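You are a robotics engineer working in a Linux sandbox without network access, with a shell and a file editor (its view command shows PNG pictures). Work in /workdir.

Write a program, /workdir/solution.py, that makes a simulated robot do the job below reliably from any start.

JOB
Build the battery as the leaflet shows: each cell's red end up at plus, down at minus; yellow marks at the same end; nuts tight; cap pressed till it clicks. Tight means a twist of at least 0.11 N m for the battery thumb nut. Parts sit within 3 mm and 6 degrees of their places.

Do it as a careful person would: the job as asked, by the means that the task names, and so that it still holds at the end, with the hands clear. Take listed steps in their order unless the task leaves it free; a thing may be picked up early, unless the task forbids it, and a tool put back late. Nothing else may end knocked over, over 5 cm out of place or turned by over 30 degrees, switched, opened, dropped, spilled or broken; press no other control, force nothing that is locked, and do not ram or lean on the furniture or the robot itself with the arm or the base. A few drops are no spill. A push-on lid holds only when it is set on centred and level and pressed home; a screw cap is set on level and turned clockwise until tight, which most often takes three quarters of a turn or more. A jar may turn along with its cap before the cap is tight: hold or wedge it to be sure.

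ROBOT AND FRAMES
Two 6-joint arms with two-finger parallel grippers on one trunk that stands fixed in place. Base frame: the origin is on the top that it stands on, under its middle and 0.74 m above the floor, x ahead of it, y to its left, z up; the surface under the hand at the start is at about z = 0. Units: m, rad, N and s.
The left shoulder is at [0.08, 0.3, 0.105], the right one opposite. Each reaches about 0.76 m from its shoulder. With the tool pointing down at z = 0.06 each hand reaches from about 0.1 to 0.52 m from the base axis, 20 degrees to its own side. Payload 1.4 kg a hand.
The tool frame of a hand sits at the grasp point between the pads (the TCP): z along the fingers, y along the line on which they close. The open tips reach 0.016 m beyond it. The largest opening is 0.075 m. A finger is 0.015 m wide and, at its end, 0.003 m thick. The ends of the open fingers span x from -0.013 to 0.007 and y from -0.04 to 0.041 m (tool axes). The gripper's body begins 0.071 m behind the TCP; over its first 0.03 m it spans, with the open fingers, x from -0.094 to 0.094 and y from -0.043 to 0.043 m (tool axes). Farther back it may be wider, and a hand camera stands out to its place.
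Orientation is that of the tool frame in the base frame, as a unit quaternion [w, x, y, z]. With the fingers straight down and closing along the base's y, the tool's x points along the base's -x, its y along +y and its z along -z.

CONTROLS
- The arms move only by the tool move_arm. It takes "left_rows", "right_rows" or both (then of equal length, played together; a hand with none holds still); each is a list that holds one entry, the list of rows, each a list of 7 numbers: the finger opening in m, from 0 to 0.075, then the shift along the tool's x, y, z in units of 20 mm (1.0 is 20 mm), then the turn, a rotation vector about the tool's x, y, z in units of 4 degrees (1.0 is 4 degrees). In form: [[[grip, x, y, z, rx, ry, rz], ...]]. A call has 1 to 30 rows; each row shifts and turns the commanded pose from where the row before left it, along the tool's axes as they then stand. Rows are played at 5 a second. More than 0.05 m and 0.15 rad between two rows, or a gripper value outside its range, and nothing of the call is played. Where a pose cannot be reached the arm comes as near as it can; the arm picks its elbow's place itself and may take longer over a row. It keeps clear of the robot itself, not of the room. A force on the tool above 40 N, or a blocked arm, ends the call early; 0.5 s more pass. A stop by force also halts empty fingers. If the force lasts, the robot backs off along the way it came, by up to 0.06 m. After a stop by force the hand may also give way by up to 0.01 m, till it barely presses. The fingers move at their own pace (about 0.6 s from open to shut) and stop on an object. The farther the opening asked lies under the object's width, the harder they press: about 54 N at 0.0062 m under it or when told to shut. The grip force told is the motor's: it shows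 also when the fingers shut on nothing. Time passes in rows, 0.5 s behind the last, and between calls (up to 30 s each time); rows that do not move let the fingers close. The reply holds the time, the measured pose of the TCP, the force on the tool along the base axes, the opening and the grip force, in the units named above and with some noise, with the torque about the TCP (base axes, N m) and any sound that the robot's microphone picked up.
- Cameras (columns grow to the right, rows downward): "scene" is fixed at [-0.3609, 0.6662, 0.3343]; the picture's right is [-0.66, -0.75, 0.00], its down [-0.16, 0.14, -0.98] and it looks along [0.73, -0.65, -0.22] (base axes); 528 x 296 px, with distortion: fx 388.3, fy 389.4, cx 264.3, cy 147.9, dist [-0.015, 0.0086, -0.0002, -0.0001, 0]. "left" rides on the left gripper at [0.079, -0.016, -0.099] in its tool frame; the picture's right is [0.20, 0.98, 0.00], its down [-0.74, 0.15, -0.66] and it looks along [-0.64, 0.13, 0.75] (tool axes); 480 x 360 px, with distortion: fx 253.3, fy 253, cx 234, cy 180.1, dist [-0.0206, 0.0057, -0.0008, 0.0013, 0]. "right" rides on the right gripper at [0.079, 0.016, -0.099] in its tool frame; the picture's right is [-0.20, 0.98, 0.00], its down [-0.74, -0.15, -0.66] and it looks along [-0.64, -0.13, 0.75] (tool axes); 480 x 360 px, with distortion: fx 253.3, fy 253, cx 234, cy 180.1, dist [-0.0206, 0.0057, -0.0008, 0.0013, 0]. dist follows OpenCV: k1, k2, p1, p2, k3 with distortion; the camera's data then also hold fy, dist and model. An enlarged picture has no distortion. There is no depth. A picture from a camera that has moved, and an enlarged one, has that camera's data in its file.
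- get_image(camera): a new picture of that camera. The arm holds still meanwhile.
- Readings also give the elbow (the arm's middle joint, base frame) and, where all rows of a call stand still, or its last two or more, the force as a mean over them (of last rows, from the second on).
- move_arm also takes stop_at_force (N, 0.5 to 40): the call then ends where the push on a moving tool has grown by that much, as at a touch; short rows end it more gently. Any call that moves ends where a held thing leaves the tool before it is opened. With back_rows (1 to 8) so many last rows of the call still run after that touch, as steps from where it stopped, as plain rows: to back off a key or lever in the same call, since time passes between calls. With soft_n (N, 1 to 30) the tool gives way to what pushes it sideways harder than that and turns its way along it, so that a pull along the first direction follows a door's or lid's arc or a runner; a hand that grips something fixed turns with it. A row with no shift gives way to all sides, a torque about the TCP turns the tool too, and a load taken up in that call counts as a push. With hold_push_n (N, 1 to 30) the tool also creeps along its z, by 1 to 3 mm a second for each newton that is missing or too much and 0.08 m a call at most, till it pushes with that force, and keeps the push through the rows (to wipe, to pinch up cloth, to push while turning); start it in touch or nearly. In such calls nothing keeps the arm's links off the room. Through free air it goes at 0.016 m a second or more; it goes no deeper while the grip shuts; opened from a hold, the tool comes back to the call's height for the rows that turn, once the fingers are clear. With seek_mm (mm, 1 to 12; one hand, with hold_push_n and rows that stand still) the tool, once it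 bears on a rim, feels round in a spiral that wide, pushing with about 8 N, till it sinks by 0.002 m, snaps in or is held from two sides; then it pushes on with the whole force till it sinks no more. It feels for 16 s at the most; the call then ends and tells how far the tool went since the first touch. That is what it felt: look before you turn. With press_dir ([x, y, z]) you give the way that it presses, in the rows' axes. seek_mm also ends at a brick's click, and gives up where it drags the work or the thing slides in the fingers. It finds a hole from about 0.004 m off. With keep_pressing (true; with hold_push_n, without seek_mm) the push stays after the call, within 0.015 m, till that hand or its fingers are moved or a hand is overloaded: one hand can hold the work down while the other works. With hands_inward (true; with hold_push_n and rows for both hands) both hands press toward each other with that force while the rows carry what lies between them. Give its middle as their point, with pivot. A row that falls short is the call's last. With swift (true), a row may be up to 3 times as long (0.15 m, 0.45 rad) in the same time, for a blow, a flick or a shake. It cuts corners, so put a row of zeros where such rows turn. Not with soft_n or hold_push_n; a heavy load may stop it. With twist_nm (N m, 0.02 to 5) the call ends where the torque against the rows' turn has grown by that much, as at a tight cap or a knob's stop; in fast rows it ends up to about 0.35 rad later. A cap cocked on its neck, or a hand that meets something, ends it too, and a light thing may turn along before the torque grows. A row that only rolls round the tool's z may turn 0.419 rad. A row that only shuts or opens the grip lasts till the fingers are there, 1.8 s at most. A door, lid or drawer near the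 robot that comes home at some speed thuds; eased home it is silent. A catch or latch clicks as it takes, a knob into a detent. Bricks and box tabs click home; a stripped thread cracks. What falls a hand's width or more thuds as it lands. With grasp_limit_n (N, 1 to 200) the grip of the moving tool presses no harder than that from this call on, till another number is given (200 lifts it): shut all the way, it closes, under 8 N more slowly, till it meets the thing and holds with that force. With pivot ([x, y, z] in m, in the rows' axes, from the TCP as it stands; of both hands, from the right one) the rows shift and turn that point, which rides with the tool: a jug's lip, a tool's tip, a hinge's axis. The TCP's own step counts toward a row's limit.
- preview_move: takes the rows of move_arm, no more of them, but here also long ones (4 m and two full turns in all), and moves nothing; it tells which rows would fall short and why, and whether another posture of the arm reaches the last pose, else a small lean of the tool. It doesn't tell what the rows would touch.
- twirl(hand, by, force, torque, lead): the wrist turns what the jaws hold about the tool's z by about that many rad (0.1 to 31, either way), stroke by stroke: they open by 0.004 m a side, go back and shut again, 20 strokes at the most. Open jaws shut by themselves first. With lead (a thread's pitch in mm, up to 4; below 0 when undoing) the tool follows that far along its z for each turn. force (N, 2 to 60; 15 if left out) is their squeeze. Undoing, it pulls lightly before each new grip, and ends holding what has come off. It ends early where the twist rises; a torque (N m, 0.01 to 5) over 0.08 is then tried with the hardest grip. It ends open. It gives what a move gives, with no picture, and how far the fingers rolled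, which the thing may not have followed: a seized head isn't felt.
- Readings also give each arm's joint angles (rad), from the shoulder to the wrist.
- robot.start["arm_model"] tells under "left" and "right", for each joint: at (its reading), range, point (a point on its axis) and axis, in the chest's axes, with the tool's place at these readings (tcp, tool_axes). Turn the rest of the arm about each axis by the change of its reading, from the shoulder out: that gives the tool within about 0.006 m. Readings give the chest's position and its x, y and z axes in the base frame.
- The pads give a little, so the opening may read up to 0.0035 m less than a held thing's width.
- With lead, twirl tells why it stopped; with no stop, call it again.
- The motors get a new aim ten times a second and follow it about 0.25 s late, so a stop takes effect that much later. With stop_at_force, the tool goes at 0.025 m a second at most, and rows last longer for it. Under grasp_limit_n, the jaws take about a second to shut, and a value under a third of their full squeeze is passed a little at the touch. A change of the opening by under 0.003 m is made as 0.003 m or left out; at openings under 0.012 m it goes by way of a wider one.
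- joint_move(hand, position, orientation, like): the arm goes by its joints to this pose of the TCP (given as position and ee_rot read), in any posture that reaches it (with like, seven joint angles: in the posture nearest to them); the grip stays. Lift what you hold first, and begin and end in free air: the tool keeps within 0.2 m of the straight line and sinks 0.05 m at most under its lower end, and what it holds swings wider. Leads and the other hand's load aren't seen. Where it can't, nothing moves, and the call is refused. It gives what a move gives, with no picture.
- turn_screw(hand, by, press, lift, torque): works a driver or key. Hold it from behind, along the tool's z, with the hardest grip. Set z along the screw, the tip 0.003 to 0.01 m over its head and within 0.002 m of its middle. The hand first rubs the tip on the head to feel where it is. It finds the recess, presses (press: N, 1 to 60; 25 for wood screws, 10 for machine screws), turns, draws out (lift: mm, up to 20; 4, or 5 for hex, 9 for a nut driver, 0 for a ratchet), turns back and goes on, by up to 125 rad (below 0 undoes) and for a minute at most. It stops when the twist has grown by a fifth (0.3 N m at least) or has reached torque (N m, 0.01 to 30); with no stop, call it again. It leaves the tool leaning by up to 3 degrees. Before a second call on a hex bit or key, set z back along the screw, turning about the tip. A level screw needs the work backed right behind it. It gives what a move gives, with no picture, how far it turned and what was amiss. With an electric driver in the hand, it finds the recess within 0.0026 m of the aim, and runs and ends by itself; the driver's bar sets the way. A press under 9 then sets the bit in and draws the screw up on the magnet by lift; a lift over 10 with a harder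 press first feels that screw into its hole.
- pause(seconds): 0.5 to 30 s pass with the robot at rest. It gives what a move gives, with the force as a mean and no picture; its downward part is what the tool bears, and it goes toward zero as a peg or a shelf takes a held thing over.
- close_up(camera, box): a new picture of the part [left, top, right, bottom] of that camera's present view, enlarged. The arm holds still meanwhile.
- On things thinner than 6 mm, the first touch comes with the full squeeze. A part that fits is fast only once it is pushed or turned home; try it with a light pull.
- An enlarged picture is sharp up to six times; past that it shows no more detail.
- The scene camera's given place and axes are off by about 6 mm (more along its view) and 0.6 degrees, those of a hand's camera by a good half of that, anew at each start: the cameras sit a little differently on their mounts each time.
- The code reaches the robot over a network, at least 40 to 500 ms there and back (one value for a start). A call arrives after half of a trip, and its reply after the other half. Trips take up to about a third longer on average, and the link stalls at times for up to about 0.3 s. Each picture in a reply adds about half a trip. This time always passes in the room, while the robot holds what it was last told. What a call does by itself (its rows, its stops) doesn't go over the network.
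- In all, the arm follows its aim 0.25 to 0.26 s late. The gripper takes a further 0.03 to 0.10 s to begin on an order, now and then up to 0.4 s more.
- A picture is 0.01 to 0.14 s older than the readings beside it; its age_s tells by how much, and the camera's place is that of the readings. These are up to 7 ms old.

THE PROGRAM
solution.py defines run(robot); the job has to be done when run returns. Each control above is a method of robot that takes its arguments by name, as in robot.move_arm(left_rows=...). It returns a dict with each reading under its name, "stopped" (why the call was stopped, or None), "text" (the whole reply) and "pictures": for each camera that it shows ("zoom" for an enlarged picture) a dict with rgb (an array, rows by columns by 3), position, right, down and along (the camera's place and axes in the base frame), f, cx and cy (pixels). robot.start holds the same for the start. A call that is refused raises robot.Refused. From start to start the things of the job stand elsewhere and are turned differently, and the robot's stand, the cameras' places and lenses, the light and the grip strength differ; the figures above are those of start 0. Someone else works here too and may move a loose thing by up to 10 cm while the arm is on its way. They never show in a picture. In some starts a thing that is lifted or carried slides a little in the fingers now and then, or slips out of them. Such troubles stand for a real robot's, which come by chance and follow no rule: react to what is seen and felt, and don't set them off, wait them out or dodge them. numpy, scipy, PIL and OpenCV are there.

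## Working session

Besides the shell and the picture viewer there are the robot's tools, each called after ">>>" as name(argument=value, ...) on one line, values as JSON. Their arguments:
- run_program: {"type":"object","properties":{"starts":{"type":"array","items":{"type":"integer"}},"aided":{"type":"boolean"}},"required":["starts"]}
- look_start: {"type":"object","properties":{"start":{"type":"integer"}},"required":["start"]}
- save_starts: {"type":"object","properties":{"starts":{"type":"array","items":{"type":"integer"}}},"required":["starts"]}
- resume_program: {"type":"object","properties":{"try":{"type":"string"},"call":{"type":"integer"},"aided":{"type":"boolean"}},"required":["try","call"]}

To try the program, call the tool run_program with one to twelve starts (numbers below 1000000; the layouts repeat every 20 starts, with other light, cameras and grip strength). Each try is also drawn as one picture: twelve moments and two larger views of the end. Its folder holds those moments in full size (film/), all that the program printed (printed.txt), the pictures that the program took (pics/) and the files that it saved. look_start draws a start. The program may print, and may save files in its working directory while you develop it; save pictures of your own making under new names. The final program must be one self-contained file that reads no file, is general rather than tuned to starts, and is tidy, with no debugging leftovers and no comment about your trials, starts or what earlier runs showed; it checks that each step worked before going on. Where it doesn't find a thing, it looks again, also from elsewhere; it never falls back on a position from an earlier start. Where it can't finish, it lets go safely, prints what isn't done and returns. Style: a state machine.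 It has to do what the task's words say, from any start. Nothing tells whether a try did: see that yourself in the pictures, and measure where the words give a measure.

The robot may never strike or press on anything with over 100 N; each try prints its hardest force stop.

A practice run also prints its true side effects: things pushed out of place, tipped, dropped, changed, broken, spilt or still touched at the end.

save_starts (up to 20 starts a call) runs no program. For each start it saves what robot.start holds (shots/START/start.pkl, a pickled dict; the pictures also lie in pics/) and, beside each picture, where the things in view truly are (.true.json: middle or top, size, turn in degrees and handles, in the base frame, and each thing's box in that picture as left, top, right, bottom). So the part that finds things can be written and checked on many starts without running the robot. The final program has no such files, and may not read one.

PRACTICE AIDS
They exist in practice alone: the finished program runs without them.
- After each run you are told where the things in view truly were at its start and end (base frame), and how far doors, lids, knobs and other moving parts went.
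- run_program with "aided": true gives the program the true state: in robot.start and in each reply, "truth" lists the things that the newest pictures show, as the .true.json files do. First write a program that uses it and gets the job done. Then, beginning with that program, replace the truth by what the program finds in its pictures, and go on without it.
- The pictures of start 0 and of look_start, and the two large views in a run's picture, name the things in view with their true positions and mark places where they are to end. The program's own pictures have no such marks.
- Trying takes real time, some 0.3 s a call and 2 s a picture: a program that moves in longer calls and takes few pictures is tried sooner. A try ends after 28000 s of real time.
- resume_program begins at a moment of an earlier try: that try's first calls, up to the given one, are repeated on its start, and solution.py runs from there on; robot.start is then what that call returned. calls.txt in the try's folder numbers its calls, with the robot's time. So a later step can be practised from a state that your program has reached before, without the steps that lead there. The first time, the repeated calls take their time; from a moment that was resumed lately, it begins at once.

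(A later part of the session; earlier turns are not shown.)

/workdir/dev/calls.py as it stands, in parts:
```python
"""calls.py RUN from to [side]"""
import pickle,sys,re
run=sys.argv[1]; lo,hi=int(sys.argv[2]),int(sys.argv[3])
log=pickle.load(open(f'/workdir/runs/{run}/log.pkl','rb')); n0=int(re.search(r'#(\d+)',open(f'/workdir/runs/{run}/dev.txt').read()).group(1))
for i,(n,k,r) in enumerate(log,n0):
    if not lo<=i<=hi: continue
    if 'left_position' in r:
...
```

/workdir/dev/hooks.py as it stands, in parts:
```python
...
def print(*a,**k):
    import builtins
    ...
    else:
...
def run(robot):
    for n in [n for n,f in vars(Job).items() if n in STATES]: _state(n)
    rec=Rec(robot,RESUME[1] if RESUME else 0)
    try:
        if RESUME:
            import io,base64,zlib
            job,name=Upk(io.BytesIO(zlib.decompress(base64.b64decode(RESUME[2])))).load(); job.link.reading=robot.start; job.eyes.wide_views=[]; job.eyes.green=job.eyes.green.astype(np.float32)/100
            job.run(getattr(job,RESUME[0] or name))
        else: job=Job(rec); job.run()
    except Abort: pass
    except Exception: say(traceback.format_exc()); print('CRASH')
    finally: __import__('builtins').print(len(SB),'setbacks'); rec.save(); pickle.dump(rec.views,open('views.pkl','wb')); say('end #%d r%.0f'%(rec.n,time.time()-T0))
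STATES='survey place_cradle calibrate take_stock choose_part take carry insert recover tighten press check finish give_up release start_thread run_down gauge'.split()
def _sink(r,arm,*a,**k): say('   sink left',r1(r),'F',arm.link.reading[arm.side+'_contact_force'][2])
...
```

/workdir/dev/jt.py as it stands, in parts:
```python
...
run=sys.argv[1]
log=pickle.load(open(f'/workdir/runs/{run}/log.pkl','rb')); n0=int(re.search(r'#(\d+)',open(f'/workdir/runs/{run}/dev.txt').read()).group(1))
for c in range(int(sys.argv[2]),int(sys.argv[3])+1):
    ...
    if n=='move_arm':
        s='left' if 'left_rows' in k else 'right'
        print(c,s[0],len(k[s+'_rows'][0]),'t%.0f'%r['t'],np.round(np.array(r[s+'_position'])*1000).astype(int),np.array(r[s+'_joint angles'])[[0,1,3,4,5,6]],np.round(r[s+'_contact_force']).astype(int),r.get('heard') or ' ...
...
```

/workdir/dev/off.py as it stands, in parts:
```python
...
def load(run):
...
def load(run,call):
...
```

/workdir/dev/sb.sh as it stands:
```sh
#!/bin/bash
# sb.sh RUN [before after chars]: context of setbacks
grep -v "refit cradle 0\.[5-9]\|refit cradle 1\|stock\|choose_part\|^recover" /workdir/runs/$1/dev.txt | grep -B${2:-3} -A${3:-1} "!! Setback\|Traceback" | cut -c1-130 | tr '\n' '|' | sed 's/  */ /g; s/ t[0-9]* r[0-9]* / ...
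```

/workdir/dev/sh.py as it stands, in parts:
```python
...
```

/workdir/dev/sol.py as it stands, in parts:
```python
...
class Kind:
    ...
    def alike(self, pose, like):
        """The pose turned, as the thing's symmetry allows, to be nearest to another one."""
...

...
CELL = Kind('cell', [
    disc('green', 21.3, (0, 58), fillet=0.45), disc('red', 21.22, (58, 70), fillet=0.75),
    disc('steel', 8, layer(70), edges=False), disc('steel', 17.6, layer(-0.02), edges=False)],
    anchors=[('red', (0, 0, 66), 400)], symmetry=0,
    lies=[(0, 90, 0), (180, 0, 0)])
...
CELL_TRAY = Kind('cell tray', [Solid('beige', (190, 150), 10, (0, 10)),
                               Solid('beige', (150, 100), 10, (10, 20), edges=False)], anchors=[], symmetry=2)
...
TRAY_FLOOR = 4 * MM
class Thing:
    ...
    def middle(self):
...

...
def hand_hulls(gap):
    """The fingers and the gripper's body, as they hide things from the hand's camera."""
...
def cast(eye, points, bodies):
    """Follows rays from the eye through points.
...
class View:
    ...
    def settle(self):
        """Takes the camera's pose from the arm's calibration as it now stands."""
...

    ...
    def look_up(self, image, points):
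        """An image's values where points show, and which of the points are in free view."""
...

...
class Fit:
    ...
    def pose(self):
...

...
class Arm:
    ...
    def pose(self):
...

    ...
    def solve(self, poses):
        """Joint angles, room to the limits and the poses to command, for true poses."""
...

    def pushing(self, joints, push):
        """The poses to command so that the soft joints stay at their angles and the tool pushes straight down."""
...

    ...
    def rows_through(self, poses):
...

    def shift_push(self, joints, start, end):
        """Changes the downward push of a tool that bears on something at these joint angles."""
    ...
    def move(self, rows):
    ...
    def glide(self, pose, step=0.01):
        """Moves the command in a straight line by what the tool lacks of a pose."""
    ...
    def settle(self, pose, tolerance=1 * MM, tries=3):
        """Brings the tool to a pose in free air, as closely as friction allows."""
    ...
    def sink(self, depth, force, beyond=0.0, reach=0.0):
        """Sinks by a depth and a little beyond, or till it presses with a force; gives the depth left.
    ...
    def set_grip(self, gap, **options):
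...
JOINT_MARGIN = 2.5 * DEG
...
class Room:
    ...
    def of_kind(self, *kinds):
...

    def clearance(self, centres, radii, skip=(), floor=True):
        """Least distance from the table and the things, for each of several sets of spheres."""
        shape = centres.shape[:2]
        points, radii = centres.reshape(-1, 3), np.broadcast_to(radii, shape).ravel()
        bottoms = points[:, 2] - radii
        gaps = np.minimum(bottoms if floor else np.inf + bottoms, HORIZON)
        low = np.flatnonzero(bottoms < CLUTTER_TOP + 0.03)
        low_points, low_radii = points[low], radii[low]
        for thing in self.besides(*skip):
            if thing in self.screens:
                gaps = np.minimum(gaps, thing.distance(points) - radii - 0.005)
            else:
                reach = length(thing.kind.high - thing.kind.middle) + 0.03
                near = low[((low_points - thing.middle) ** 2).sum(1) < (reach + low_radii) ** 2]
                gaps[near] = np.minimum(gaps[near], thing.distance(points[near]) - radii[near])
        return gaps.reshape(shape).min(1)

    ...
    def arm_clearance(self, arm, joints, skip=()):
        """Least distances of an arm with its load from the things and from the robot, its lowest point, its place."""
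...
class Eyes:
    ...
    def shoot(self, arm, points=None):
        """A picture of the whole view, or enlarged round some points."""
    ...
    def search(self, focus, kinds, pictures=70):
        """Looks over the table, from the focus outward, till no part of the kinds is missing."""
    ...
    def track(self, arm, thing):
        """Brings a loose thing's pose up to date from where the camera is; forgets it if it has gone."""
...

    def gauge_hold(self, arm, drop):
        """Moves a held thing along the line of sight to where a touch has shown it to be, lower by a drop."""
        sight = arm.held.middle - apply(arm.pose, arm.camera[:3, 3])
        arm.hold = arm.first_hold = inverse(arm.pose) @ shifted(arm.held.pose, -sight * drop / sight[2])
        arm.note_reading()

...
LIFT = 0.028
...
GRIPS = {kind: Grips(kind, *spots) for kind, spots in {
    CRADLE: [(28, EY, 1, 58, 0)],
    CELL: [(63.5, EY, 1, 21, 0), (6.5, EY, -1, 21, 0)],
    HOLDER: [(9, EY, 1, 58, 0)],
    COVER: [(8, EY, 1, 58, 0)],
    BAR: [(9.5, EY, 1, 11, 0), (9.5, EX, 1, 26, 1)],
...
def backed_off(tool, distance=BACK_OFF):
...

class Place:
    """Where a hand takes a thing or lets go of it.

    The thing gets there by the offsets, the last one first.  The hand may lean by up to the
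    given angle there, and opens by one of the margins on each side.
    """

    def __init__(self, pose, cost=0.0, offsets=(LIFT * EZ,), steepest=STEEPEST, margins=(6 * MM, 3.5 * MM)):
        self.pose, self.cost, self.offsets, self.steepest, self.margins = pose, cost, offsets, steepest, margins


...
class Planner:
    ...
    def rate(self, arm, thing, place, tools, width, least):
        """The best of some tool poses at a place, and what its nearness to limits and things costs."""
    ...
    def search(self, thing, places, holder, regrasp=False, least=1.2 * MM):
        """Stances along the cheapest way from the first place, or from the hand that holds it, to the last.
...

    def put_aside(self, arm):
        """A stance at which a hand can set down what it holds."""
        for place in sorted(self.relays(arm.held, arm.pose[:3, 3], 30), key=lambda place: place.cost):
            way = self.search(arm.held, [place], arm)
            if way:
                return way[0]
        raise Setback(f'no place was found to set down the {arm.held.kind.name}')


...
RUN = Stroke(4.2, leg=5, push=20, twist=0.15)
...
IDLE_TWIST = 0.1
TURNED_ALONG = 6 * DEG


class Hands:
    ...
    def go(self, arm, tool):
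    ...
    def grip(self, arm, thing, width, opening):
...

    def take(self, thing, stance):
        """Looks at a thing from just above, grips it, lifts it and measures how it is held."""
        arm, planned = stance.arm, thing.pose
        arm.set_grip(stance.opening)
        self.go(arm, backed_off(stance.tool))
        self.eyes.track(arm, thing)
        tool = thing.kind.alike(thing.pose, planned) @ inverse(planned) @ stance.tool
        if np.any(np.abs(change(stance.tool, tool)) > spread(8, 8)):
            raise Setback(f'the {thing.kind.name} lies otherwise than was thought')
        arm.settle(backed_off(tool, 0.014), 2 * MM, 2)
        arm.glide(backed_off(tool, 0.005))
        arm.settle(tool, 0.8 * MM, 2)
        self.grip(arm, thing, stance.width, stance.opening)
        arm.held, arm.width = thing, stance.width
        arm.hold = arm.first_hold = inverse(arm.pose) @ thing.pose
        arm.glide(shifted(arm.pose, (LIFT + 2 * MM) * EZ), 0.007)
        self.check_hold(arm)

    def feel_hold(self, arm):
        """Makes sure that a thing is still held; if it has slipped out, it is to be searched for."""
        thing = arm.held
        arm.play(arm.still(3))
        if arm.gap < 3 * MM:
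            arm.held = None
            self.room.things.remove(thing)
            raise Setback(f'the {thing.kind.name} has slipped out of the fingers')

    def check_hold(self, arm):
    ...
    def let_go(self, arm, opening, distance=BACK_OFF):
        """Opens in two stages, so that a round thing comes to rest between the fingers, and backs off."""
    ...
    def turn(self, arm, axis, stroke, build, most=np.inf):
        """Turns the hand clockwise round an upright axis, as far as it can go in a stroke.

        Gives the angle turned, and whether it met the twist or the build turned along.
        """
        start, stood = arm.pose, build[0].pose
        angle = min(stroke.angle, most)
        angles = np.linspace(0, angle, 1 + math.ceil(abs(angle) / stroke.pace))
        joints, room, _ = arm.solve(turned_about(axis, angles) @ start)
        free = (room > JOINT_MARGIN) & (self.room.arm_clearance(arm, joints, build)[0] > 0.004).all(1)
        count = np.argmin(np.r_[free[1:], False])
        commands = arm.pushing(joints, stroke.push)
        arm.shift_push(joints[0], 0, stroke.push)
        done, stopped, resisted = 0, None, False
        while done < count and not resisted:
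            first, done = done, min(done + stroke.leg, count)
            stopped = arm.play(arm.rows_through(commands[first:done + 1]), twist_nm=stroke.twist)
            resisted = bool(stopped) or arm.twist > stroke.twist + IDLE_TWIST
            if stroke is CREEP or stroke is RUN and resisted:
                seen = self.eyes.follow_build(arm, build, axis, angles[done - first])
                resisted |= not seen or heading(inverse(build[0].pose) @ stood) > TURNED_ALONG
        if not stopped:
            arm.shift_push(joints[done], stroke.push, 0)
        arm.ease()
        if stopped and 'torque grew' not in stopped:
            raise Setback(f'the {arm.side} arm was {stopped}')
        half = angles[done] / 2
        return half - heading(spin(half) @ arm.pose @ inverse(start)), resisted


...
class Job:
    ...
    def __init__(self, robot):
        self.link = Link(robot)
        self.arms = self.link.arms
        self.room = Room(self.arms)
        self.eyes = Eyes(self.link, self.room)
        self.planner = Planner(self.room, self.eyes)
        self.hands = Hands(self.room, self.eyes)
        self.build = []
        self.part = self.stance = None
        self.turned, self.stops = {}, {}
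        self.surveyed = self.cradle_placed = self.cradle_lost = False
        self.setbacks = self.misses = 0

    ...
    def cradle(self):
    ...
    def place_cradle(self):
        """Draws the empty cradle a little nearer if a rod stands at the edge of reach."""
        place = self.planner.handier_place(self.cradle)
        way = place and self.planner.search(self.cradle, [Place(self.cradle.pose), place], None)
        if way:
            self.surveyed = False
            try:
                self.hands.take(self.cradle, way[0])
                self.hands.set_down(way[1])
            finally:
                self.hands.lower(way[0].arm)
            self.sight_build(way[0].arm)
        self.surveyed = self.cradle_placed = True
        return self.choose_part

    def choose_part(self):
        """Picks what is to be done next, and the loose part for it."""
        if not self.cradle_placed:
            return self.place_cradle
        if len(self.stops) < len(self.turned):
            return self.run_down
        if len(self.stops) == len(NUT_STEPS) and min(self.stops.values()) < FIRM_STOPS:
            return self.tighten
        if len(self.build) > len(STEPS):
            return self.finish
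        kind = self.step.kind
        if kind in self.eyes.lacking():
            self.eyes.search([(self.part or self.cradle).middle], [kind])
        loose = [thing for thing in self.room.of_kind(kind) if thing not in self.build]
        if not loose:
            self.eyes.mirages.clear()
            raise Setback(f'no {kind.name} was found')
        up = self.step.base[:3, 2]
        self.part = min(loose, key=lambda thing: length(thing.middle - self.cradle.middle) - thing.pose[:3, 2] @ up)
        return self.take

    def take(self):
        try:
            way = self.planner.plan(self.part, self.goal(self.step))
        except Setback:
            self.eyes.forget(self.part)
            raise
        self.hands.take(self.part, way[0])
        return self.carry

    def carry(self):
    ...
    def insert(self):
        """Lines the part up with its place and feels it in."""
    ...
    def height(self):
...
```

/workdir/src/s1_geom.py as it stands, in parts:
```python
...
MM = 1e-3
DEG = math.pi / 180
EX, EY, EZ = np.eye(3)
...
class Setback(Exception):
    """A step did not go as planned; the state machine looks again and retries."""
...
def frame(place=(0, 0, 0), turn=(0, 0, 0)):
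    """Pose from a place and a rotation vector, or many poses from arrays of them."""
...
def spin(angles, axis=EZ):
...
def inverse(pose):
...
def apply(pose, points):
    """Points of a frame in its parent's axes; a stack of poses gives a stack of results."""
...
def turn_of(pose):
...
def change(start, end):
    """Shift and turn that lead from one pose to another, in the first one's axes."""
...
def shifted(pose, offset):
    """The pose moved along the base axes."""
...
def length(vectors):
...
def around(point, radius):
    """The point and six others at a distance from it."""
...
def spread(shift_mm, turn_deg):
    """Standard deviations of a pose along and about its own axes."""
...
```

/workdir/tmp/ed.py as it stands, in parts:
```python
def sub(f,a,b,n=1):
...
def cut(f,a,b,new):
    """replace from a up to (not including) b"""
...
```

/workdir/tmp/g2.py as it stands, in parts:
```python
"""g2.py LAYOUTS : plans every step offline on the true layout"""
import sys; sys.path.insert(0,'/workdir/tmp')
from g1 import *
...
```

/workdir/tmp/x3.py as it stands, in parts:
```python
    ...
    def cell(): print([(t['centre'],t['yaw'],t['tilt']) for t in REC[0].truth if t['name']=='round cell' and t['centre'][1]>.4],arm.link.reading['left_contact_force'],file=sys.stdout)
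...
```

```bash
cd /workdir && cat tmp/ed.py; cat > tmp/e.py <<'E'
import sys; sys.path.insert(0,'/workdir/tmp')
from ed import *
cut('s7','    def take(self, thing, stance):','    def feel_hold','''    def seize(self, thing, stance):
        """Looks at a thing from just above, and grips it."""
        arm, planned = stance.arm, thing.pose
        arm.set_grip(stance.opening)
        self.go(arm, backed_off(stance.tool))
        self.eyes.track(arm, thing)
        tool = thing.kind.alike(thing.pose, planned) @ inverse(planned) @ stance.tool
        if np.any(np.abs(change(stance.tool, tool)) > spread(8, 8)):
            raise Setback(f'the {thing.kind.name} lies otherwise than was thought')
        arm.settle(backed_off(tool, 0.014), 2 * MM, 2)
        arm.glide(backed_off(tool, 0.005))
        arm.settle(tool, 0.8 * MM, 2)
        self.grip(arm, thing, stance.width, stance.opening)
        arm.hold = arm.first_hold = inverse(arm.pose) @ thing.pose

    def lift(self, thing, stance):
        """Lifts a gripped thing and measures how it is held; gives False, and lets go, if its tray comes along."""
        arm, start = stance.arm, stance.arm.pose
        if self.room.rim_beside(thing) is not None:
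            foot = thing.middle * (1, 1, 0) + 0.012 * EZ
            before = self.eyes.shoot(arm, around(foot, 0.04))
            arm.glide(shifted(start, 0.018 * EZ), 0.007)
            if self.eyes.ground_follows(before, thing, foot):
                arm.sink(arm.pose[2, 3] - start[2, 3], 4)
                self.let_go(arm, stance.opening)
                return False
        arm.held, arm.width = thing, stance.width
        arm.glide(shifted(start, (LIFT + 2 * MM) * EZ), 0.007)
        self.check_hold(arm)
        return True

    def rock(self, arm, cell, side):
        """Leans a gripped cell over on its edge, which raises its foot, and rights it at that height."""
        leans = leaning(cell, side, 13)
        joints = arm.solve(leans @ arm.pose)[0]
        arm.shift_push(joints[0], 0, ROCKING_PUSH)
        arm.move(arm.rows_through(arm.pushing(joints, ROCKING_PUSH)))
        arm.shift_push(joints[-1], ROCKING_PUSH, 0)
        foot = apply(arm.pose @ arm.hold @ inverse(cell.pose), cell.middle * (1, 1, 0) + TRAY_FLOOR * EZ)
        righting = frame(foot + 3 * MM * EZ) @ frame(turn=-turn_of(leans)) @ frame(-foot)
        arm.move(arm.rows_through([arm.read_pose, *arm.solve(righting @ arm.pose)[2]]))
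        cell.pose = arm.pose @ arm.hold

''')
sub('s7',"TURNED_ALONG = 6 * DEG\n","TURNED_ALONG = 6 * DEG\nROCKING_PUSH = 6\n")
sub('s6','''class Place:
''','''def leaning(cell, side, count):
    """The motions by which a standing cell leans farther and farther to a side, on the edge of its foot."""
    edge = cell.middle * (1, 1, 0) + TRAY_FLOOR * EZ + CELL.high[0] * side
    return frame(edge) @ spin(np.linspace(0, 52 * DEG, count), np.cross(EZ, side)) @ frame(-edge)


class Place:
''')
sub('s6','''    def put_aside(self, arm):''','''    def stance_to_rock(self, cell):
        """A stance from which a cell can be leaned along the rim of its tray, and the side to lean it to."""
        grips, skip = GRIPS[CELL], [cell, *self.room.of_kind(CELL_TRAY)]
        tools = (cell.pose @ grips.spins[:, None] @ grips.poses[grips.costs == 0]).reshape(-1, 4, 4)
        tools = tools[(tools[:, 2, 2] < -math.cos(35 * DEG)) & (tools[:, 2, 3] > cell.middle[2])]
        options = [(np.inf, None, None)]
        for side in np.outer((1, -1), self.room.rim_beside(cell)):
            leans = leaning(cell, side, 5)
            if self.room.clearance(apply(leans @ cell.pose, CELL.hull), 0.0, skip, floor=False).min() < 0:
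                continue
            for arm in self.arms:
                joints, room, _ = arm.solve(leans[:, None] @ tools)
                free = room > JOINT_MARGIN
                if free.any():
                    free[free] = (self.room.arm_clearance(arm, joints[free], skip)[0] > 0.003).all(1)
                usable = tools[free.reshape(len(leans), -1).all(0)]
                if len(usable):
                    options.append((*self.rate(arm, cell, Place(cell.pose), usable, grips.widths[0], 0.0), side))
        _, stance, side = min(options, key=lambda option: option[0])
        if not stance:
            raise Setback('there is no room to rock the wedged cell')
        return stance, side

    def put_aside(self, arm):''')
sub('s5','''    def clearance(self, centres''','''    def rim_beside(self, thing):
        """The direction of the tray's rim if a cell stands close to it, where a socket may wedge it."""
        for tray in self.of_kind(CELL_TRAY):
            inset = tray.kind.high[:2] - np.abs(apply(inverse(tray.pose), thing.middle)[:2])
            if thing.kind is CELL and abs(thing.pose[2, 2]) > 0.9 and 0 < inset.min() < 0.026:
                return tray.pose[:3, inset.argmax()]
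        return None

    def clearance(self, centres''')
sub('s5','''    def gauge_hold(self, arm, drop):''','''    def ground_follows(self, before, thing, foot):
        """Whether the ground at a gripped thing's foot has gone with the hand since an earlier picture."""
        after = self.shoot(before.arm, around(foot, 0.04))
        motion = after.tool @ inverse(before.tool)
        spots = foot + np.mgrid[-30:31, -30:31, :1].reshape(3, -1).T * MM
        shades, seen = before.look_up(before.rgb, spots)
        seen &= cast(before.eye, spots, [(thing.pose, thing.kind.bulk)])[0] > 1
        seen &= cast(after.eye, spots, [(motion @ thing.pose, thing.kind.bulk)])[0] > 1
        later, shown = after.look_up(after.rgb, np.stack([spots, apply(motion, spots)]))
        stayed, followed = np.abs(later - shades)[:, seen & shown.all(0)].sum((1, 2))
        return followed < 0.85 * stayed

    def gauge_hold(self, arm, drop):''')
sub('s8','''        self.hands.take(self.part, way[0])
        return self.carry
''','''        self.hands.seize(self.part, way[0])
        return self.carry if self.hands.lift(self.part, way[0]) else self.prise

    def prise(self):
        """Frees a cell that is wedged between a socket and the rim of its tray."""
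        self.put_off.append(self.part)
        stance, side = self.planner.stance_to_rock(self.part)
        self.hands.seize(self.part, stance)
        self.hands.rock(stance.arm, self.part, side)
        if not self.hands.lift(self.part, stance):
            raise Setback('the cell is still wedged in its tray')
        return self.carry
''')
sub('s8','''                self.hands.take(self.cradle, way[0])
''','''                self.hands.seize(self.cradle, way[0])
                self.hands.lift(self.cradle, way[0])
''')
sub('s8','''        self.part = min(loose, key=lambda thing: length(thing.middle - self.cradle.middle) - thing.pose[:3, 2] @ up)
''','''        self.part = min(loose, key=lambda thing: (self.put_off.count(thing),
                                                  length(thing.middle - self.cradle.middle) - thing.pose[:3, 2] @ up))
''')
sub('s8','''        self.build = []
''','''        self.build, self.put_off = [], []
''')
E
python3 tmp/e.py; sed -i "s/STATES='survey/STATES='prise survey/" dev/hooks.py; sed -i "s/job.link.reading=robot.start; job.eyes.wide_views=\[\];/job.link.reading=robot.start; job.eyes.wide_views=[]; job.__dict__.setdefault('put_off',[]);/" dev/hooks.py; sed -n '/^def turn_of/,/return/p;/^def spin/,/return/p' src/s1_geom.py; dev/sb.sh 048_start23 8 1 1500
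```

```text
def sub(f,a,b,n=1):
    f='/workdir/src/'+[x for x in __import__('os').listdir('/workdir/src') if x.startswith(f)][0]
    s=open(f).read(); assert s.count(a)>=1,(f,a); open(f,'w').write(s.replace(a,b) if n==0 else s.replace(a,b,n))
def cut(f,a,b,new):
    """replace from a up to (not including) b"""
    f='/workdir/src/'+[x for x in __import__('os').listdir('/workdir/src') if x.startswith(f)][0]
    s=open(f).read(); i=s.index(a); j=s.index(b,i+1) if b else len(s); open(f,'w').write(s[:i]+new+s[j:])
def spin(angles, axis=EZ):
    return frame(turn=np.multiply.outer(angles, axis))
def turn_of(pose):
    return Rotation.from_matrix(pose[..., :3, :3]).as_rotvec()
 creep 1.12 STOP|tighten #1586| creep 0.39 STOP|take #1604| plan dust cap r15(34,-24) r15(14,13) l0(14,13) l0(28,11)| #1608 refit cap 0.98 n55 [-2.1, -1.5, -0.0] [-0.6, 1.1, -1.1] | #1616 hold cap 0.78 n37 [3.0, -0.2, -3.9] [-5.4, 0.3, 10.2] slid|carry #1616| !! no way was found to bring the dust cap to its place.|carry #1618| !! no way was found to bring the dust cap to its place.|carry #1619| !! no way was found to bring the dust cap to its place.|carry #1620| !! no way was found to bring the dust cap to its place.|carry #1621| !! no way was found to bring the dust cap to its place.|end #1621 r2218|
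```

```bash
cd /workdir && python3 dev/vw.py 048_start23 1608 1616; python3 dev/jt.py 048_start23 1609 1616 | cut -c1-110; python3 - <<'E'
import pickle
log=pickle.load(open('runs/048_start23/log.pkl','rb'))
for c in (1608,1616): print([t for t in log[c][2]['truth'] if 'cap' in t['name']], log[c-1][2]['right_finger_gap'])
E
for s in 22 24 65 27; do dev/sb.sh 048_start$s 3 1 2200; echo; done
```

```text
1609 r 2 t2553 [ 340 -230   38] [0.25 0.13 2.02 0.96 1.83 1.34] [2 1 2]   
1610 r 1 t2554 [ 340 -234   30] [0.23 0.14 2.04 0.94 1.83 1.34] [1 2 2]   
1611 r 1 t2555 [ 342 -234   24] [0.23 0.15 2.05 0.91 1.83 1.34] [4 1 1]   
1612 r 1 t2556 [ 342 -235   24] [0.23 0.14 2.06 0.9  1.83 1.33] [2 2 1]   
1613 r 2 t2557 [ 341 -235   24] [0.23 0.14 2.06 0.91 1.83 1.33] [0 1 1]   
1614 r 5 t2559 [ 341 -236   51] [0.23 0.12 1.98 1.02 1.83 1.33] [ 0 -1 -2]   
1615 r 3 t2560 [ 341 -236   50] [0.23 0.12 1.98 1.02 1.83 1.33] [ 1  1 -1]   
1616 r [('cradle', 298, 121, 48, -137.0)]
[{'name': 'dust cap', 'centre': [0.341, -0.237, 0.011], 'size': [0.014, 0.022, 0.013], 'yaw': 118.0, 'tilt': 0, 'foot_top_z': [0.004, 0.017]}] 0.0341
[{'name': 'dust cap', 'centre': [0.341, -0.237, 0.038], 'size': [0.014, 0.022, 0.013], 'yaw': 97.0, 'tilt': 1, 'foot_top_z': [0.031, 0.044]}] 0.0214
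carry #342| plan cell l2(30,19)| #343 move_arm {} {'stopped': 'stopped in row 20 (left hand): the held thing left the tool; the commanded pose is now the measur| !! the left arm was stopped in row 20 (left hand): the held thing left the tool; the commanded pose is now the measured| !! the cell has slipped out of the fingers.|take #348|--|insert #579| spiral False 10 [1.2, 0.3, 0.1, 3.6]| sink left 2.5 F 3.0| !! the link bar 1 did not go in.|carry #603|--|insert #617| spiral False 10 [0.9, -0.3, 0.0, 2.8]| sink left 2.6 F 3.7| !! the link bar 1 did not go in.|carry #641|--|insert #654| spiral False 10 [1.3, -1.2, -0.8, 0.9]| sink left 2.9 F 2.6| !! the link bar 1 did not go in.|carry #677|


take #534| plan link bar r15(19,-27) r15(13,11) l0(13,11) l0(28,7)| #538 refit bar 0.98 n83 [-3.3, -0.8, -0.1] [-0.4, -0.4, -0.3] | !! the right arm was kept from its goal.|take #543| plan link bar r2(18,-27) r0(13,11) l0(13,11) l0(28,7)| !! the right arm was kept from its goal.|take #546|--|insert #1526| spiral False 10 [3.8, -0.9, -0.2, -2.5]| sink left 5.0 F -1.1| !! the dust cap did not go in.|carry #1548|


take #1069| plan thumb nut r2(42,-26) r0(17,8) l0(17,8) l0(24,14)| #1073 refit nut 1.00 n61 [-3.0, 0.6, 1.7] [8.1, 15.0, 0.3] wide| !! the thumb nut lies otherwise than was thought.|take #1074|


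 spiral True 1 [-0.1, 0.1, -2.9, -0.9]| spiral True 1 [-0.3, -0.0, -1.1, 0.1]| sink left 2.0 F 1.2| !! the cell 3 did not go in.|carry #360|--|take #713| plan link bar l2(13,-18) l1(31,11)| #716 refit bar 0.88 n98 [-0.5, 3.7, 1.9] [1.5, 0.3, 0.3] wide| !! the left arm was kept from its goal.|take #718| plan link bar l0(13,-17) l1(31,11)| #721 refit bar 0.73 n98 [0.5, -0.2, -0.8] [-1.7, 0.7, 0.6] wide| !! the left arm was kept from its goal.|take #723|--|insert #777| spiral False 10 [1.6, -0.9, 0.1, 1.5]| sink left 2.5 F 3.5| !! the link bar 2 did not go in.|carry #801|--|take #1186| plan thumb nut r1(38,-26) r0(21,6) l0(21,6) l0(34,9)| #1190 refit nut 0.89 n61 [-3.0, -0.3, -0.1] [0.3, 0.3, -0.1] | !! the fingers missed the thumb nut.|take #1200| plan thumb nut r0(38,-26) r0(21,6) l0(21,6) l0(34,9)| #1203 refit nut 0.90 n61 [0.1, -1.1, -0.0] [0.2, 0.2, -0.0] | !! the fingers missed the thumb nut.|take #1214| plan thumb nut r0(38,-26) r0(21,6) l0(21,6) l0(34,9)| #1217 refit nut 0.89 n61 [0.1, -1.8, -0.0] [0.2, 0.3, -0.0] | !! the fingers missed the thumb nut.|take #1227|
```

View /workdir/tmp/a.png

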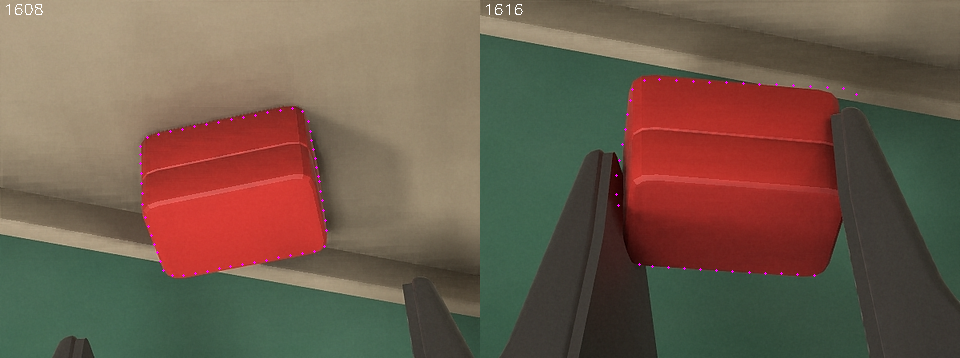

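```bash
cd /workdir && python3 dev/sh.py 048_start22 560 720 | cut -c1-2600; python3 - <<'E'
import pickle,sys,numpy as np,math
def rel(run,lo,hi,name):
    log=pickle.load(open(f'runs/{run}/log.pkl','rb')); out=[]
    for c in range(lo,hi):
        T=log[c][2].get('truth') if log[c][0]=='close_up' else None
        if not T: continue
        C=[t for t in T if 'cradle' in t['name']]
        if not C: continue
        C=C[0]; a=math.radians(C['yaw']); R=np.array([[math.cos(a),math.sin(a)],[-math.sin(a),math.cos(a)]])
        for t in T:
            if name in t['name'] and t['centre'][2]>.06: out.append('%d:(%.0f,%.0f,%.0f)y%.0f t%d'%(c,*(R@(np.array(t['centre'][:2])-C['centre'][:2])*1e3),t['centre'][2]*1e3,(t['yaw']-C['yaw']+90)%180-90,t['tilt']))
    print(' '.join(out))
rel('048_start22',560,720,'bar')
E
```

```text
 #565 Hbar 0.79 n39 [-0.1,-0.3,0] [0,-0.2,0.6] |carry #565 plan link bar l1(27,19) #568 Hbar 1.00 n39 [0.5,-0.4,-0.1] [-0.4,-0.3,0.6] #569 cradle 0.97 n388 [0.6,-1.1,0.1] [-0.2,0.3,-0.2] |gauge #570 sink left -1.0 F 3.2 #575 cradle 0.97 n360 [0,0.3,0.2] [-0.1,0.2,0.1] wide #576 Hbar 1.00 n39 [0.5,-0.4,-0.3] [-0.2,-0.7,0.2] gauge -0.9 F 3.2 |insert #579 #585 cradle 0.93 n304 [0.5,-0.1,0.4] [-0.1,0,0] spiral False 10 [1.2,0.3,0.1,3.6] sink left 2.5 F 3.0 !! Setback: the link bar 1 did not go in.
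recover #601 |carry #603 plan link bar l1(27,19) #606 Hbar 1.00 n39 [0,0,-0.1] [-0.1,0.1,-0.2] #607 cradle 0.94 n379 [-0.8,0.6,0] [0,0.4,-0.3] |gauge #608 sink left 0 F 4.3 #613 cradle 0.95 n366 [0.9,0.1,0] [0.1,0.2,0] wide #614 Hbar 1.00 n39 [0,0,-0.2] [0,-0.4,-0.2] gauge 0.3 F 4.3 |insert #617 #624 cradle 0.94 n299 [0.3,0,0.3] [0,-0.2,-0.2] spiral False 10 [0.9,-0.3,0,2.8] sink left 2.6 F 3.7 !! Setback: the link bar 1 did not go in.
recover #639 |carry #641 plan link bar l1(27,19) #644 Hbar 1.00 n39 [0,0,0.2] [0.2,0.9,0.1] #645 cradle 0.96 n380 [-0.5,0.1,0.3] [-0.1,0.5,0.4] |gauge #646 sink left -0.6 F 3.1 #650 cradle 0.95 n364 [0.9,0.2,-0.1] [-0.2,0.5,0.1] wide #651 Hbar 1.00 n39 [0.1,0,-0.2] [-0.1,-0.2,0.1] gauge 0.1 F 3.1 |insert #654 #660 cradle 0.94 n302 [0.6,0.1,0.2] [0.1,-0.2,0] spiral False 10 [1.3,-1.2,-0.8,0.9] sink left 2.9 F 2.6 !! Setback: the link bar 1 did not go in.
recover #675 |carry #677 plan link bar l2(37,24) l0(37,24) l0(28,19) #680 Hbar 0.90 n39 [-0.5,0.1,0.3] [0.7,0.8,0] sink left 0.4 F 5.2 |take #692 plan link bar l0(37,24) l0(28,19) #695 bar 0.96 n78 [-0.6,-0.6,-0.2] [-0.5,-0.2,-0.5] #703 Hbar 0.94 n36 [-1.1,0.2,-0.2] [0.3,0.1,0] |carry #703 plan link bar l0(28,19) #706 Hbar 1.00 n36 [-0.5,-0.1,-0.3] [-0.5,0.1,0.1] #707 cradle 0.94 n394 [-0.8,-0.2,-0.2] [0,0.5,-0.4] |gauge #708 sink left -0.5 F 4.4 #713 cradle 0.95 n367 [0.5,0.2,0] [-0.1,0.4,0] wide #714 Hbar 1.00 n36 [-0.4,0,-0.3] [0,0,0.1] gauge -0.8 F 4.4 |insert #717
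568:(-9,22,117)y0 t1 569:(-9,22,117)y0 t1 575:(-15,21,86)y0 t1 576:(-15,21,86)y0 t1 585:(-12,12,89)y0 t1 606:(-14,19,116)y0 t0 607:(-14,19,116)y0 t0 613:(-14,22,86)y0 t1 614:(-14,22,86)y0 t1 624:(-12,12,89)y-1 t1 644:(-12,19,116)y-1 t0 645:(-12,19,116)y-1 t0 650:(-14,22,86)y0 t1 651:(-14,22,86)y0 t1 660:(-12,12,90)y0 t1 706:(-11,19,118)y1 t1 707:(-11,19,118)y1 t1 713:(-14,21,86)y0 t1 714:(-14,21,86)y0 t1
```

```bash
cd /workdir && cat dev/off.py | head -30; cat > tmp/h1.py <<'E'
import sys; sys.path.insert(0,'/workdir/dev')
from off import *
def holds(run,kind):
    V=pickle.load(open(f'/workdir/runs/{run}/views.pkl','rb')); out=[]
    for n,name,tool,pose,gap,ts in V:
        if name==kind and gap<.03:
            P=[p for k,p,m in ts if m][0]
            if abs(np.linalg.norm(P[:3,3]-tool[:3,3]))<.026 and .083>P[2,3]>.078:
                h=hand_hulls(gap); tips=apply(tool,np.array([(x,y*(gap/2+.0015),.016) for x in(-.006,.007) for y in(1,-1)]))
                out.append('%d: tip %.1f g%.1f'%(n,(tips[:,2].min()-P[2,3])*1e3,gap*1e3))
    print(run,' | '.join(out))
for r in sys.argv[1:]: holds(r,'link bar')
E
python3 tmp/h1.py 048_start22 048_start27 048_start24 048_start23 048_start65; python3 dev/calls.py 048_start22 586 592; python3 dev/calls.py 048_start22 574 574; grep -A8 "^insert" runs/048_start2[2347]/dev.txt | grep -c spiral
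```

```text
"""offline helpers"""
import sys,pickle,glob,time
sys.path.insert(0,'/workdir/dev')
from sol import *
import sol
np.set_printoptions(precision=4,suppress=True,linewidth=170)
class Fake:
    Refused=KeyError
    def __init__(s,start): s.start=start
def replay(path):
    """link and the views of a run"""
    log=pickle.load(open(path+'/log.pkl','rb')); link=Link(Fake(log[0][2])); views=[]
    for n,k,r in log[1:]:
        if 'left_position' in r:
            link.reading=r
            for a in link.arms: a.note_reading()
        if n=='close_up' and k['camera']!='scene' and 'pictures' in r:
            v=View(link.arms[k['camera']=='right'],r['pictures']['zoom']); v.raw=r['pictures']['zoom']['rgb']; v.truth=r.get('truth'); views.append(v)
    return link,views,log
def draw(view,things,others=(),sc=2,im=None,col=(255,0,255)):
    if im is None: im=cv2.resize(np.ascontiguousarray(view.raw[...,::-1]),None,fx=sc,fy=sc,interpolation=cv2.INTER_CUBIC)
    if things:
        p=view.edges(list(things),list(others))[0]
        for u in view.project(p)[0]: cv2.circle(im,tuple(np.round((u+.5)*sc-.5).astype(int)),1 if sc>1.5 else 0,col,-1)
    return im
def tile(ims,cols,out='/workdir/tmp/a.png'):
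    ims=list(ims)
    while len(ims)%cols: ims.append(np.zeros_like(ims[0]))
    cv2.imwrite(out,np.vstack([np.hstack(ims[r:r+cols]) for r in range(0,len(ims),cols)]))
KINDS={k.name:k for k in vars(sol).values() if isinstance(k,Kind)}
048_start22 576: tip 2.3 g10.1 | 614: tip 1.1 g10.1 | 651: tip 1.3 g10.1 | 714: tip 3.6 g9.9 | 794: tip 4.8 g9.9
048_start27 685: tip 3.3 g9.9 | 775: tip 1.8 g10.0 | 811: tip 1.2 g10.0
048_start24 594: tip 4.3 g9.9 | 664: tip 3.8 g9.9
048_start23 606: tip 3.6 g9.8 | 682: tip 3.4 g9.8
048_start65 621: tip 3.8 g9.9 | 691: tip 4.4 g9.9
586 l 1 269.7 173.4 101.6 g10.1 F 0.1 -0.1 -0.2 T -0.03 j -0.744 
587 l 1 271.4 172.0 100.7 g10.1 F 0.5 0.7 1.0 T 0.01 j -0.744 
588 l 1 270.2 172.7 99.3 g10.1 F 0.6 0.3 0.5 T 0.0 j -0.744 
589 l 2 269.6 172.5 97.0 g10.1 F 1.5 -1.1 1.6 T -0.02 j -0.742 
590 l 1 269.7 172.6 96.8 g10.1 F 1.7 0.2 3.2 T -0.04 j -0.742 
591 l 10 269.1 172.4 96.8 g10.1 F 0.8 -0.2 2.8 T -0.01 j -0.74 
592 l 10 270.3 173.2 96.7 g10.1 F -2.7 0.0 1.6 T -0.02 j -0.745 
574 l 1 261.5 169.3 98.4 g10.1 F 1.1 0.2 3.2 T -0.04 j -0.719 
21
```

```bash
cd /workdir && python3 dev/calls.py 048_start22 548 565 | cut -c1-80; python3 dev/sh.py 048_start22 535 560 | cut -c1-500; python3 - <<'E'
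import sys; sys.path.insert(0,'/workdir/dev')
from off import *
V=pickle.load(open('/workdir/runs/048_start22/views.pkl','rb'))
for n,name,tool,pose,gap,ts in V:
    if 535<n<570 and name=='link bar': P=[p for k,p,m in ts if m][0]; print(n,tool[:3,3]*1e3,tool[:3,2],P[:3,3]*1e3,P[:3,2],apply(inverse(P),apply(tool,(0,0,.016)))*1e3)
E
```

```text
548 l 2 280.8 188.9 85.5 g57.5 F 0.7 -0.1 2.4 T -0.05 j -0.815 
549 l 2 280.6 189.3 83.9 g63.4 F -0.5 0.3 1.2 T -0.01 j -0.815 
550 l 3 280.6 189.3 83.8 g63.4 F -0.1 -1.1 0.7 T 0.01 j -0.815 
551 l 3 280.6 189.6 99.6 g63.4 F 0.5 -0.3 -3.4 T -0.02 j -0.815 
552 close_up [(0.284, 0.196, 0.048, 99.0)]
553 close_up [(0.284, 0.196, 0.048, 99.0)]
554 l 2 281.1 189.8 101.1 g23.4 F -0.8 0.6 0.2 T 0.02 j -0.817 
555 l 14 121.8 -83.9 57.5 g23.4 F -0.7 2.3 -1.3 T -0.02 j -0.265 
556 close_up [(0.284, 0.196, 0.048, 99.0)]
557 l 2 119.2 -86.7 43.2 g23.4 F 0.1 -0.8 0.4 T 0.01 j -0.264 
558 l 1 117.6 -87.1 40.3 g23.4 F -0.4 4.1 -0.1 T 0.01 j -0.264 
559 l 1 118.9 -87.3 32.8 g23.4 F -0.1 -0.4 2.4 T 0.05 j -0.264 
560 l 1 117.9 -85.9 26.6 g23.4 F 1.3 -4.9 1.5 T 0.07 j -0.267 
561 l 1 119.4 -86.2 24.2 g23.4 F -2.0 8.4 -1.1 T 0.04 j -0.269 
562 l 2 119.1 -86.8 24.5 g10.1 F -0.6 -0.7 1.8 T 0.0 j -0.269 
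563 l 5 120.3 -85.7 49.3 g10.1 F -0.5 0.6 -2.0 T 0.02 j -0.271 
564 l 3 120.3 -85.9 49.3 g10.1 F 0.5 0.1 -1.0 T 0.03 j -0.271 
565 close_up [(0.284, 0.196, 0.048, 99.0)]
 |release #548 |check #551 #552 cradle 0.95 n466 [0,0.6,0.4] [0,0.1,0.1] wide #553 holder 0.98 n381 [0,0.1,0.1] [0.1,0,0.1]
choose_part #553 t754 r497 link bar 1 |take #553 plan link bar l1(14,-7) l0(27,19) #556 bar 1.00 n69 [1.5,-1.5,-0.2] [0.6,0.5,0]
556 [143.8466 -68.2834  51.5377] [ 0.0202 -0.007  -0.9998] [141.7993 -70.3526  -0.1458] [-0.002  -0.0087  1.    ] [ 2.5277 -2.1731 35.6638]
565 [141.3741 -70.5537  43.3568] [-0.0002  0.0206 -0.9998] [141.7069 -70.0984  24.7089] [-0.0015 -0.0132  0.9999] [-0.1309  0.319   2.6532]
568 [265.0743 193.4718 130.0923] [-0.0164  0.0019 -0.9999] [264.9153 194.2577 111.5242] [0.0055 0.0045 1.    ] [-0.7291  0.2673  2.5663]
```

```bash
cd /workdir && python3 dev/calls.py 048_start27 1203 1212 | cut -c1-70; python3 dev/calls.py 048_start27 1230 1238 | cut -c1-70; python3 dev/vw.py 048_start27 1190 1203 1217; python3 - <<'E'
import sys; sys.path.insert(0,'/workdir/dev')
from off import *
V=pickle.load(open('/workdir/runs/048_start27/views.pkl','rb')); log=pickle.load(open('/workdir/runs/048_start27/log.pkl','rb'))
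for n,name,tool,pose,gap,ts in V:
    if 1185<n<1240 and 'nut' in name: P=[p for k,p,m in ts if m][0]; print(n,(tool[:3,3]*1e3).round(1),(P[:3,3]*1e3).round(1),[(t['centre'],t['tilt']) for t in log[n][2]['truth'] if 'nut' in t['name'] and t['centre'][1]<0])
E
```

```text
1203 close_up [(0.29, 0.108, 0.048, 151.0)]
1204 r 2 367.5 -265.9 44.2 g29.3 F 0.6 -1.1 1.3 T 0.0 j 0.079 
1205 r 1 368.4 -265.1 40.5 g29.3 F -1.3 -0.7 2.9 T 0.07 j 0.08 
1206 r 1 371.7 -266.0 34.1 g29.3 F 0.7 1.4 1.1 T 0.0 j 0.077 
1207 r 1 368.0 -266.4 26.9 g29.3 F -4.8 -0.8 0.3 T 0.02 j 0.079 
1208 r 1 368.5 -268.0 25.7 g29.3 F -5.0 -0.4 -1.0 T 0.0 j 0.079 
1209 r 2 368.6 -267.6 25.9 g20.3 F -0.8 0.4 0.7 T 0.11 j 0.075 
1210 r 2 368.6 -267.6 25.9 g29.3 F 0.0 0.5 0.0 T -0.01 j 0.073 
1211 r 3 368.6 -267.6 25.9 g29.3 F -0.6 1.2 0.3 T -0.01 j 0.073 
1212 r 3 372.8 -266.9 51.2 g29.3 F -1.7 -0.8 -1.9 T -0.02 j 0.073 
1230 close_up [(0.29, 0.108, 0.048, 151.0)]
1231 r 2 370.9 -268.2 38.2 g29.8 F 0.9 1.0 2.8 T 0.01 j 1.517 
1232 r 1 373.1 -268.6 33.5 g29.8 F 0.1 1.3 1.4 T 0.03 j 1.517 
1233 r 1 369.9 -267.2 23.5 g29.8 F 5.9 -1.5 1.0 T 0.03 j 1.515 
1234 r 1 372.3 -268.3 21.5 g29.8 F -1.4 1.0 1.3 T -0.01 j 1.515 
1235 r 1 373.0 -268.6 19.9 g29.8 F -0.4 -0.3 0.0 T -0.04 j 1.515 
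1236 r 2 373.3 -269.0 18.6 g16.6 F 0.8 0.6 1.5 T -0.02 j 1.513 
1237 r 5 376.6 -270.3 45.3 g16.6 F -0.1 0.5 -1.7 T -0.02 j 1.51 
1238 r 3 376.8 -270.3 45.2 g16.6 F -0.1 0.6 -0.8 T -0.04 j 1.51 
1190 [ 381.6 -258.9   56.6] [ 380.4 -259.1   -0. ] [([0.37, -0.265, 0.006], 0)]
1203 [ 381.1 -260.1   50.4] [ 380.5 -260.2    0. ] [([0.37, -0.266, 0.006], 0)]
1217 [ 384.8 -261.4   53.8] [ 380.5 -262.     0. ] [([0.37, -0.267, 0.006], 0)]
1230 [ 381.1 -263.4   51. ] [ 380.9 -263.1    0.1] [([0.37, -0.268, 0.006], 0)]
1239 [ 385.2 -265.2   45.4] [ 385.2 -265.    26.4] [([0.374, -0.27, 0.033], 0)]
```

View /workdir/tmp/a.png

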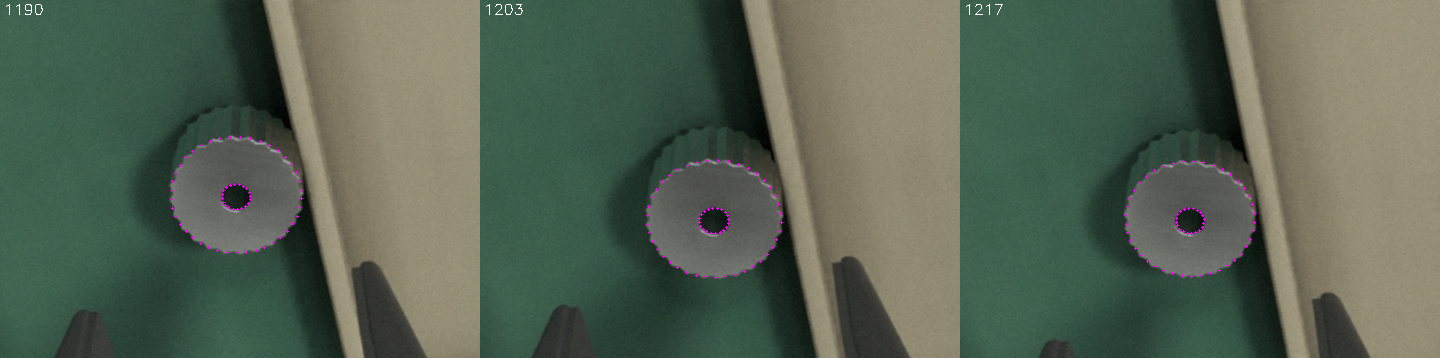

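```bash
cd /workdir && sed -n '/^def hand_hulls/,$p' src/s2_shapes.py; cat > tmp/n2.py <<'E'
"""n2.py RUN: per stroke: angle, stop, true cradle turn, last twist readings"""
import pickle,re,sys,numpy as np
for run in sys.argv[1:]:
    log=pickle.load(open(f'/workdir/runs/{run}/log.pkl','rb')); txt=open(f'/workdir/runs/{run}/dev.txt').read(); n0=int(re.search(r'#(\d+)',txt).group(1))
    marks=[(m.group(1),int(m.group(2)),m.start()) for m in re.finditer(r'^(\w+) #(\d+)',txt,re.M)]; out=[]
    for (s,a,i),(_,b,j) in zip(marks,marks[1:]):
        if s not in('tighten','run_down'): continue
        Y=[t['yaw'] for n,k,r in log[a-n0:b-n0+3] if n=='close_up' for t in r.get('truth') or [] if 'cradle' in t['name']]
        side='left' if any('left_rows' in k and 'twist_nm' in k for n,k,r in log[a-n0:b-n0]) else 'right'
        tw=[(r[side+'_torque'][2],bool(r['stopped'])) for n,k,r in log[a-n0:b-n0+1] if k.get('twist_nm',5)<1]
        out.append('%s %s dY%.0f %s'%(s[0],' '.join(x.replace(' STOP','S') for x in re.findall(r'(?:creep|run) ([-\d.]+(?: STOP)?)',txt[i:j])[-1:]),(Y[0]-Y[-1]+180)%360-180 if Y else 0,','.join('%.0f%s'%(t*100,'!' if st else '') for t,st in tw[-5:])))
    print(run,' | '.join(out))
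E
python3 tmp/n2.py 048_start65 048_start27 048_start22 048_start24
```

```text
def hand_hulls(gap):
    """The fingers and the gripper's body, as they hide things from the hand's camera."""
    hulls = []
    for hand in (1, -1):
        levels = [[(x, hand * (gap / 2 + y), z) for x in (back, front) for y in (0, thickness)]
                  for z, back, front, thickness in FINGER]
        hulls += [Hull(np.vstack(levels[i:j]), 0.7 * MM) for i, j in ((0, 3), (2, 5))]
    body = [(x, y, z) for x in (-0.105, 0.008) for y in (-0.065, 0.065) for z in (-0.054, -0.095)]
    return hulls + [Hull(np.array(body), 2 * MM)]


def hand_spheres(gap):
    """Spheres (x, y, z, radius) that fill the hand and its camera."""
    spheres = []
    for z in np.r_[14.5:0:-3.5, -2:-20:-5, -24:-55:-9] * MM:
        back, front, thickness = (np.interp(-z, -FINGER[:, 0], FINGER[:, k]) for k in (1, 2, 3))
        radius = thickness / 2
        for x in np.linspace(back + radius, front - radius, 2 + int((front - back) / (1.5 * thickness))):
            spheres += [(x, hand * (gap / 2 + radius), z, radius) for hand in (1, -1)]
    spheres += [(x, y, z, 0.011) for x in np.linspace(-0.096, -0.002, 7)
                for y in np.linspace(-0.038, 0.038, 6) for z in (-0.066, -0.088)]
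    spheres += [(x, y, -0.111, 0.02) for x, y in ((0.082, 0.014), (0.082, -0.014), (0.045, 0), (0.01, 0))]
    return np.array(spheres)


# The room that the robot keeps free round its hand when it nears itself, as spheres.
HAND_BULK = np.array([(-0.002, 0, -0.005, 0.025), (-0.025, 0, -0.065, 0.088), (-0.075, 0, -0.075, 0.04),
                      (0.08, 0, -0.11, 0.035), (0.025, 0, -0.115, 0.03)])


048_start65 r 4.01 dY0 3,6,3,8,8 | r 2.88 dY0 5,6,9,7,7 | t 1.39 dY0 4,5,4,6,3 | t 1.4 dY1 10,5,6,4,12 | t 1.37 dY1 9,11,13,23,32 | t 1.39 dY1 -2,8,17,14,16 | t 0.82S dY9 5,25,36 | t 1.37 dY4 18,18,21,22,21 | t 1.39 dY6 22,23,12,20,6 | t 0.08S dY0 13! | t 0.09S dY-1 -1! | t 1.39 dY3 27,12,20,12,7 | t 0.03S dY1 13! | t 0.11S dY0 4! | t 1.38 dY5 35,19,6,12,12 | t -0.0S dY0 4! | t 1.38 dY2 23,10,13,12,17 | t 1.39 dY1 -10,8,10,13,10 | t 1.38 dY4 10,24,17,15,12 | t 1.39 dY3 18,2,13,18,17 | t 0.83S dY18 13,18,18 | t 0.41S dY0 -1,1! | t 0.55S dY6 30,18
048_start27 r 2.88 dY-1 3,5,-1,6,8 | r 4.01 dY0 10,6,14,10,11 | t 1.39 dY0 5,4,3,1,8 | t 1.38 dY-1 1,2,1,6,3 | t 1.38 dY1 2,4,3,7,10 | t 1.38 dY0 3,13,8,10,15 | t 1.37 dY2 17,18,4,11,9 | t 1.37 dY2 13,18,17,16,21 | t 1.38 dY4 25,0,6,-1,9 | t 1.38 dY1 -2,12,3,8,12 | t 1.37 dY3 3,4,9,10,13 | t 1.38 dY1 20,9,13,11,24 | t 1.38 dY5 26,6,12,17,15 | t 1.37 dY1 -5,16,22,13,17 | t 0.52S dY7 17,31 | t 1.28S dY4 28,11,18,9,0! | t 1.38 dY1 -6,23,8,15,20 | t 1.38 dY3 6,5,9,11,17 | t 0.68S dY1 7,6,4! | t 0.82S dY15 5,19,12 | t 0.81S dY7 11,41,24
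048_start22 r 2.86 dY0 4,6,3,3,1 | r 2.88 dY1 -5,5,7,4,5 | t 1.4 dY-1 7,3,3,3,1 | t 1.39 dY0 2,6,6,6,6 | t 1.4 dY1 -2,5,2,8,8 | t 1.39 dY0 8,5,7,3,3 | t 1.39 dY3 25,27,32,2,9 | t 1.39 dY1 20,14,10,17,8 | t 1.4 dY4 33,10,8,10,10 | t 1.38 dY1 35,7,14,8,11 | t 0.12S dY1 7! | t 1.39 dY0 9,6,6,15,16 | t 1.11S dY11 9,11,8,15 | t 0.38S dY1 7,13! | t 1.39 dY1 15,16,14,12,8 | t 0.83S dY7 25,1,20 | t 1.39 dY2 0,10,10,14,8 | t 1.11S dY7 14,20,11,12 | t 0.37S dY1 13,6! | t 0.07S dY0 2!
048_start24 r 3.73 dY3 8,8,8,12,9 | r 4.0 dY0 7,7,8,11,7 | t 1.38 dY1 9,10,11,18,29 | t 1.38 dY0 5,-1,0,10,6 | t 1.39 dY2 15,5,11,10,7 | t 1.36 dY2 14,17,15,20,25 | t 1.38 dY1 4,15,14,13,11 | t 1.39 dY5 28,7,10,9,13 | t 1.37 dY1 10,15,15,28,14 | t 0.82S dY9 28,32,8 | t 1.1S dY16 13,23,22,11 | t 0.04S dY0 3! | t 0.53S dY2 27,55
```

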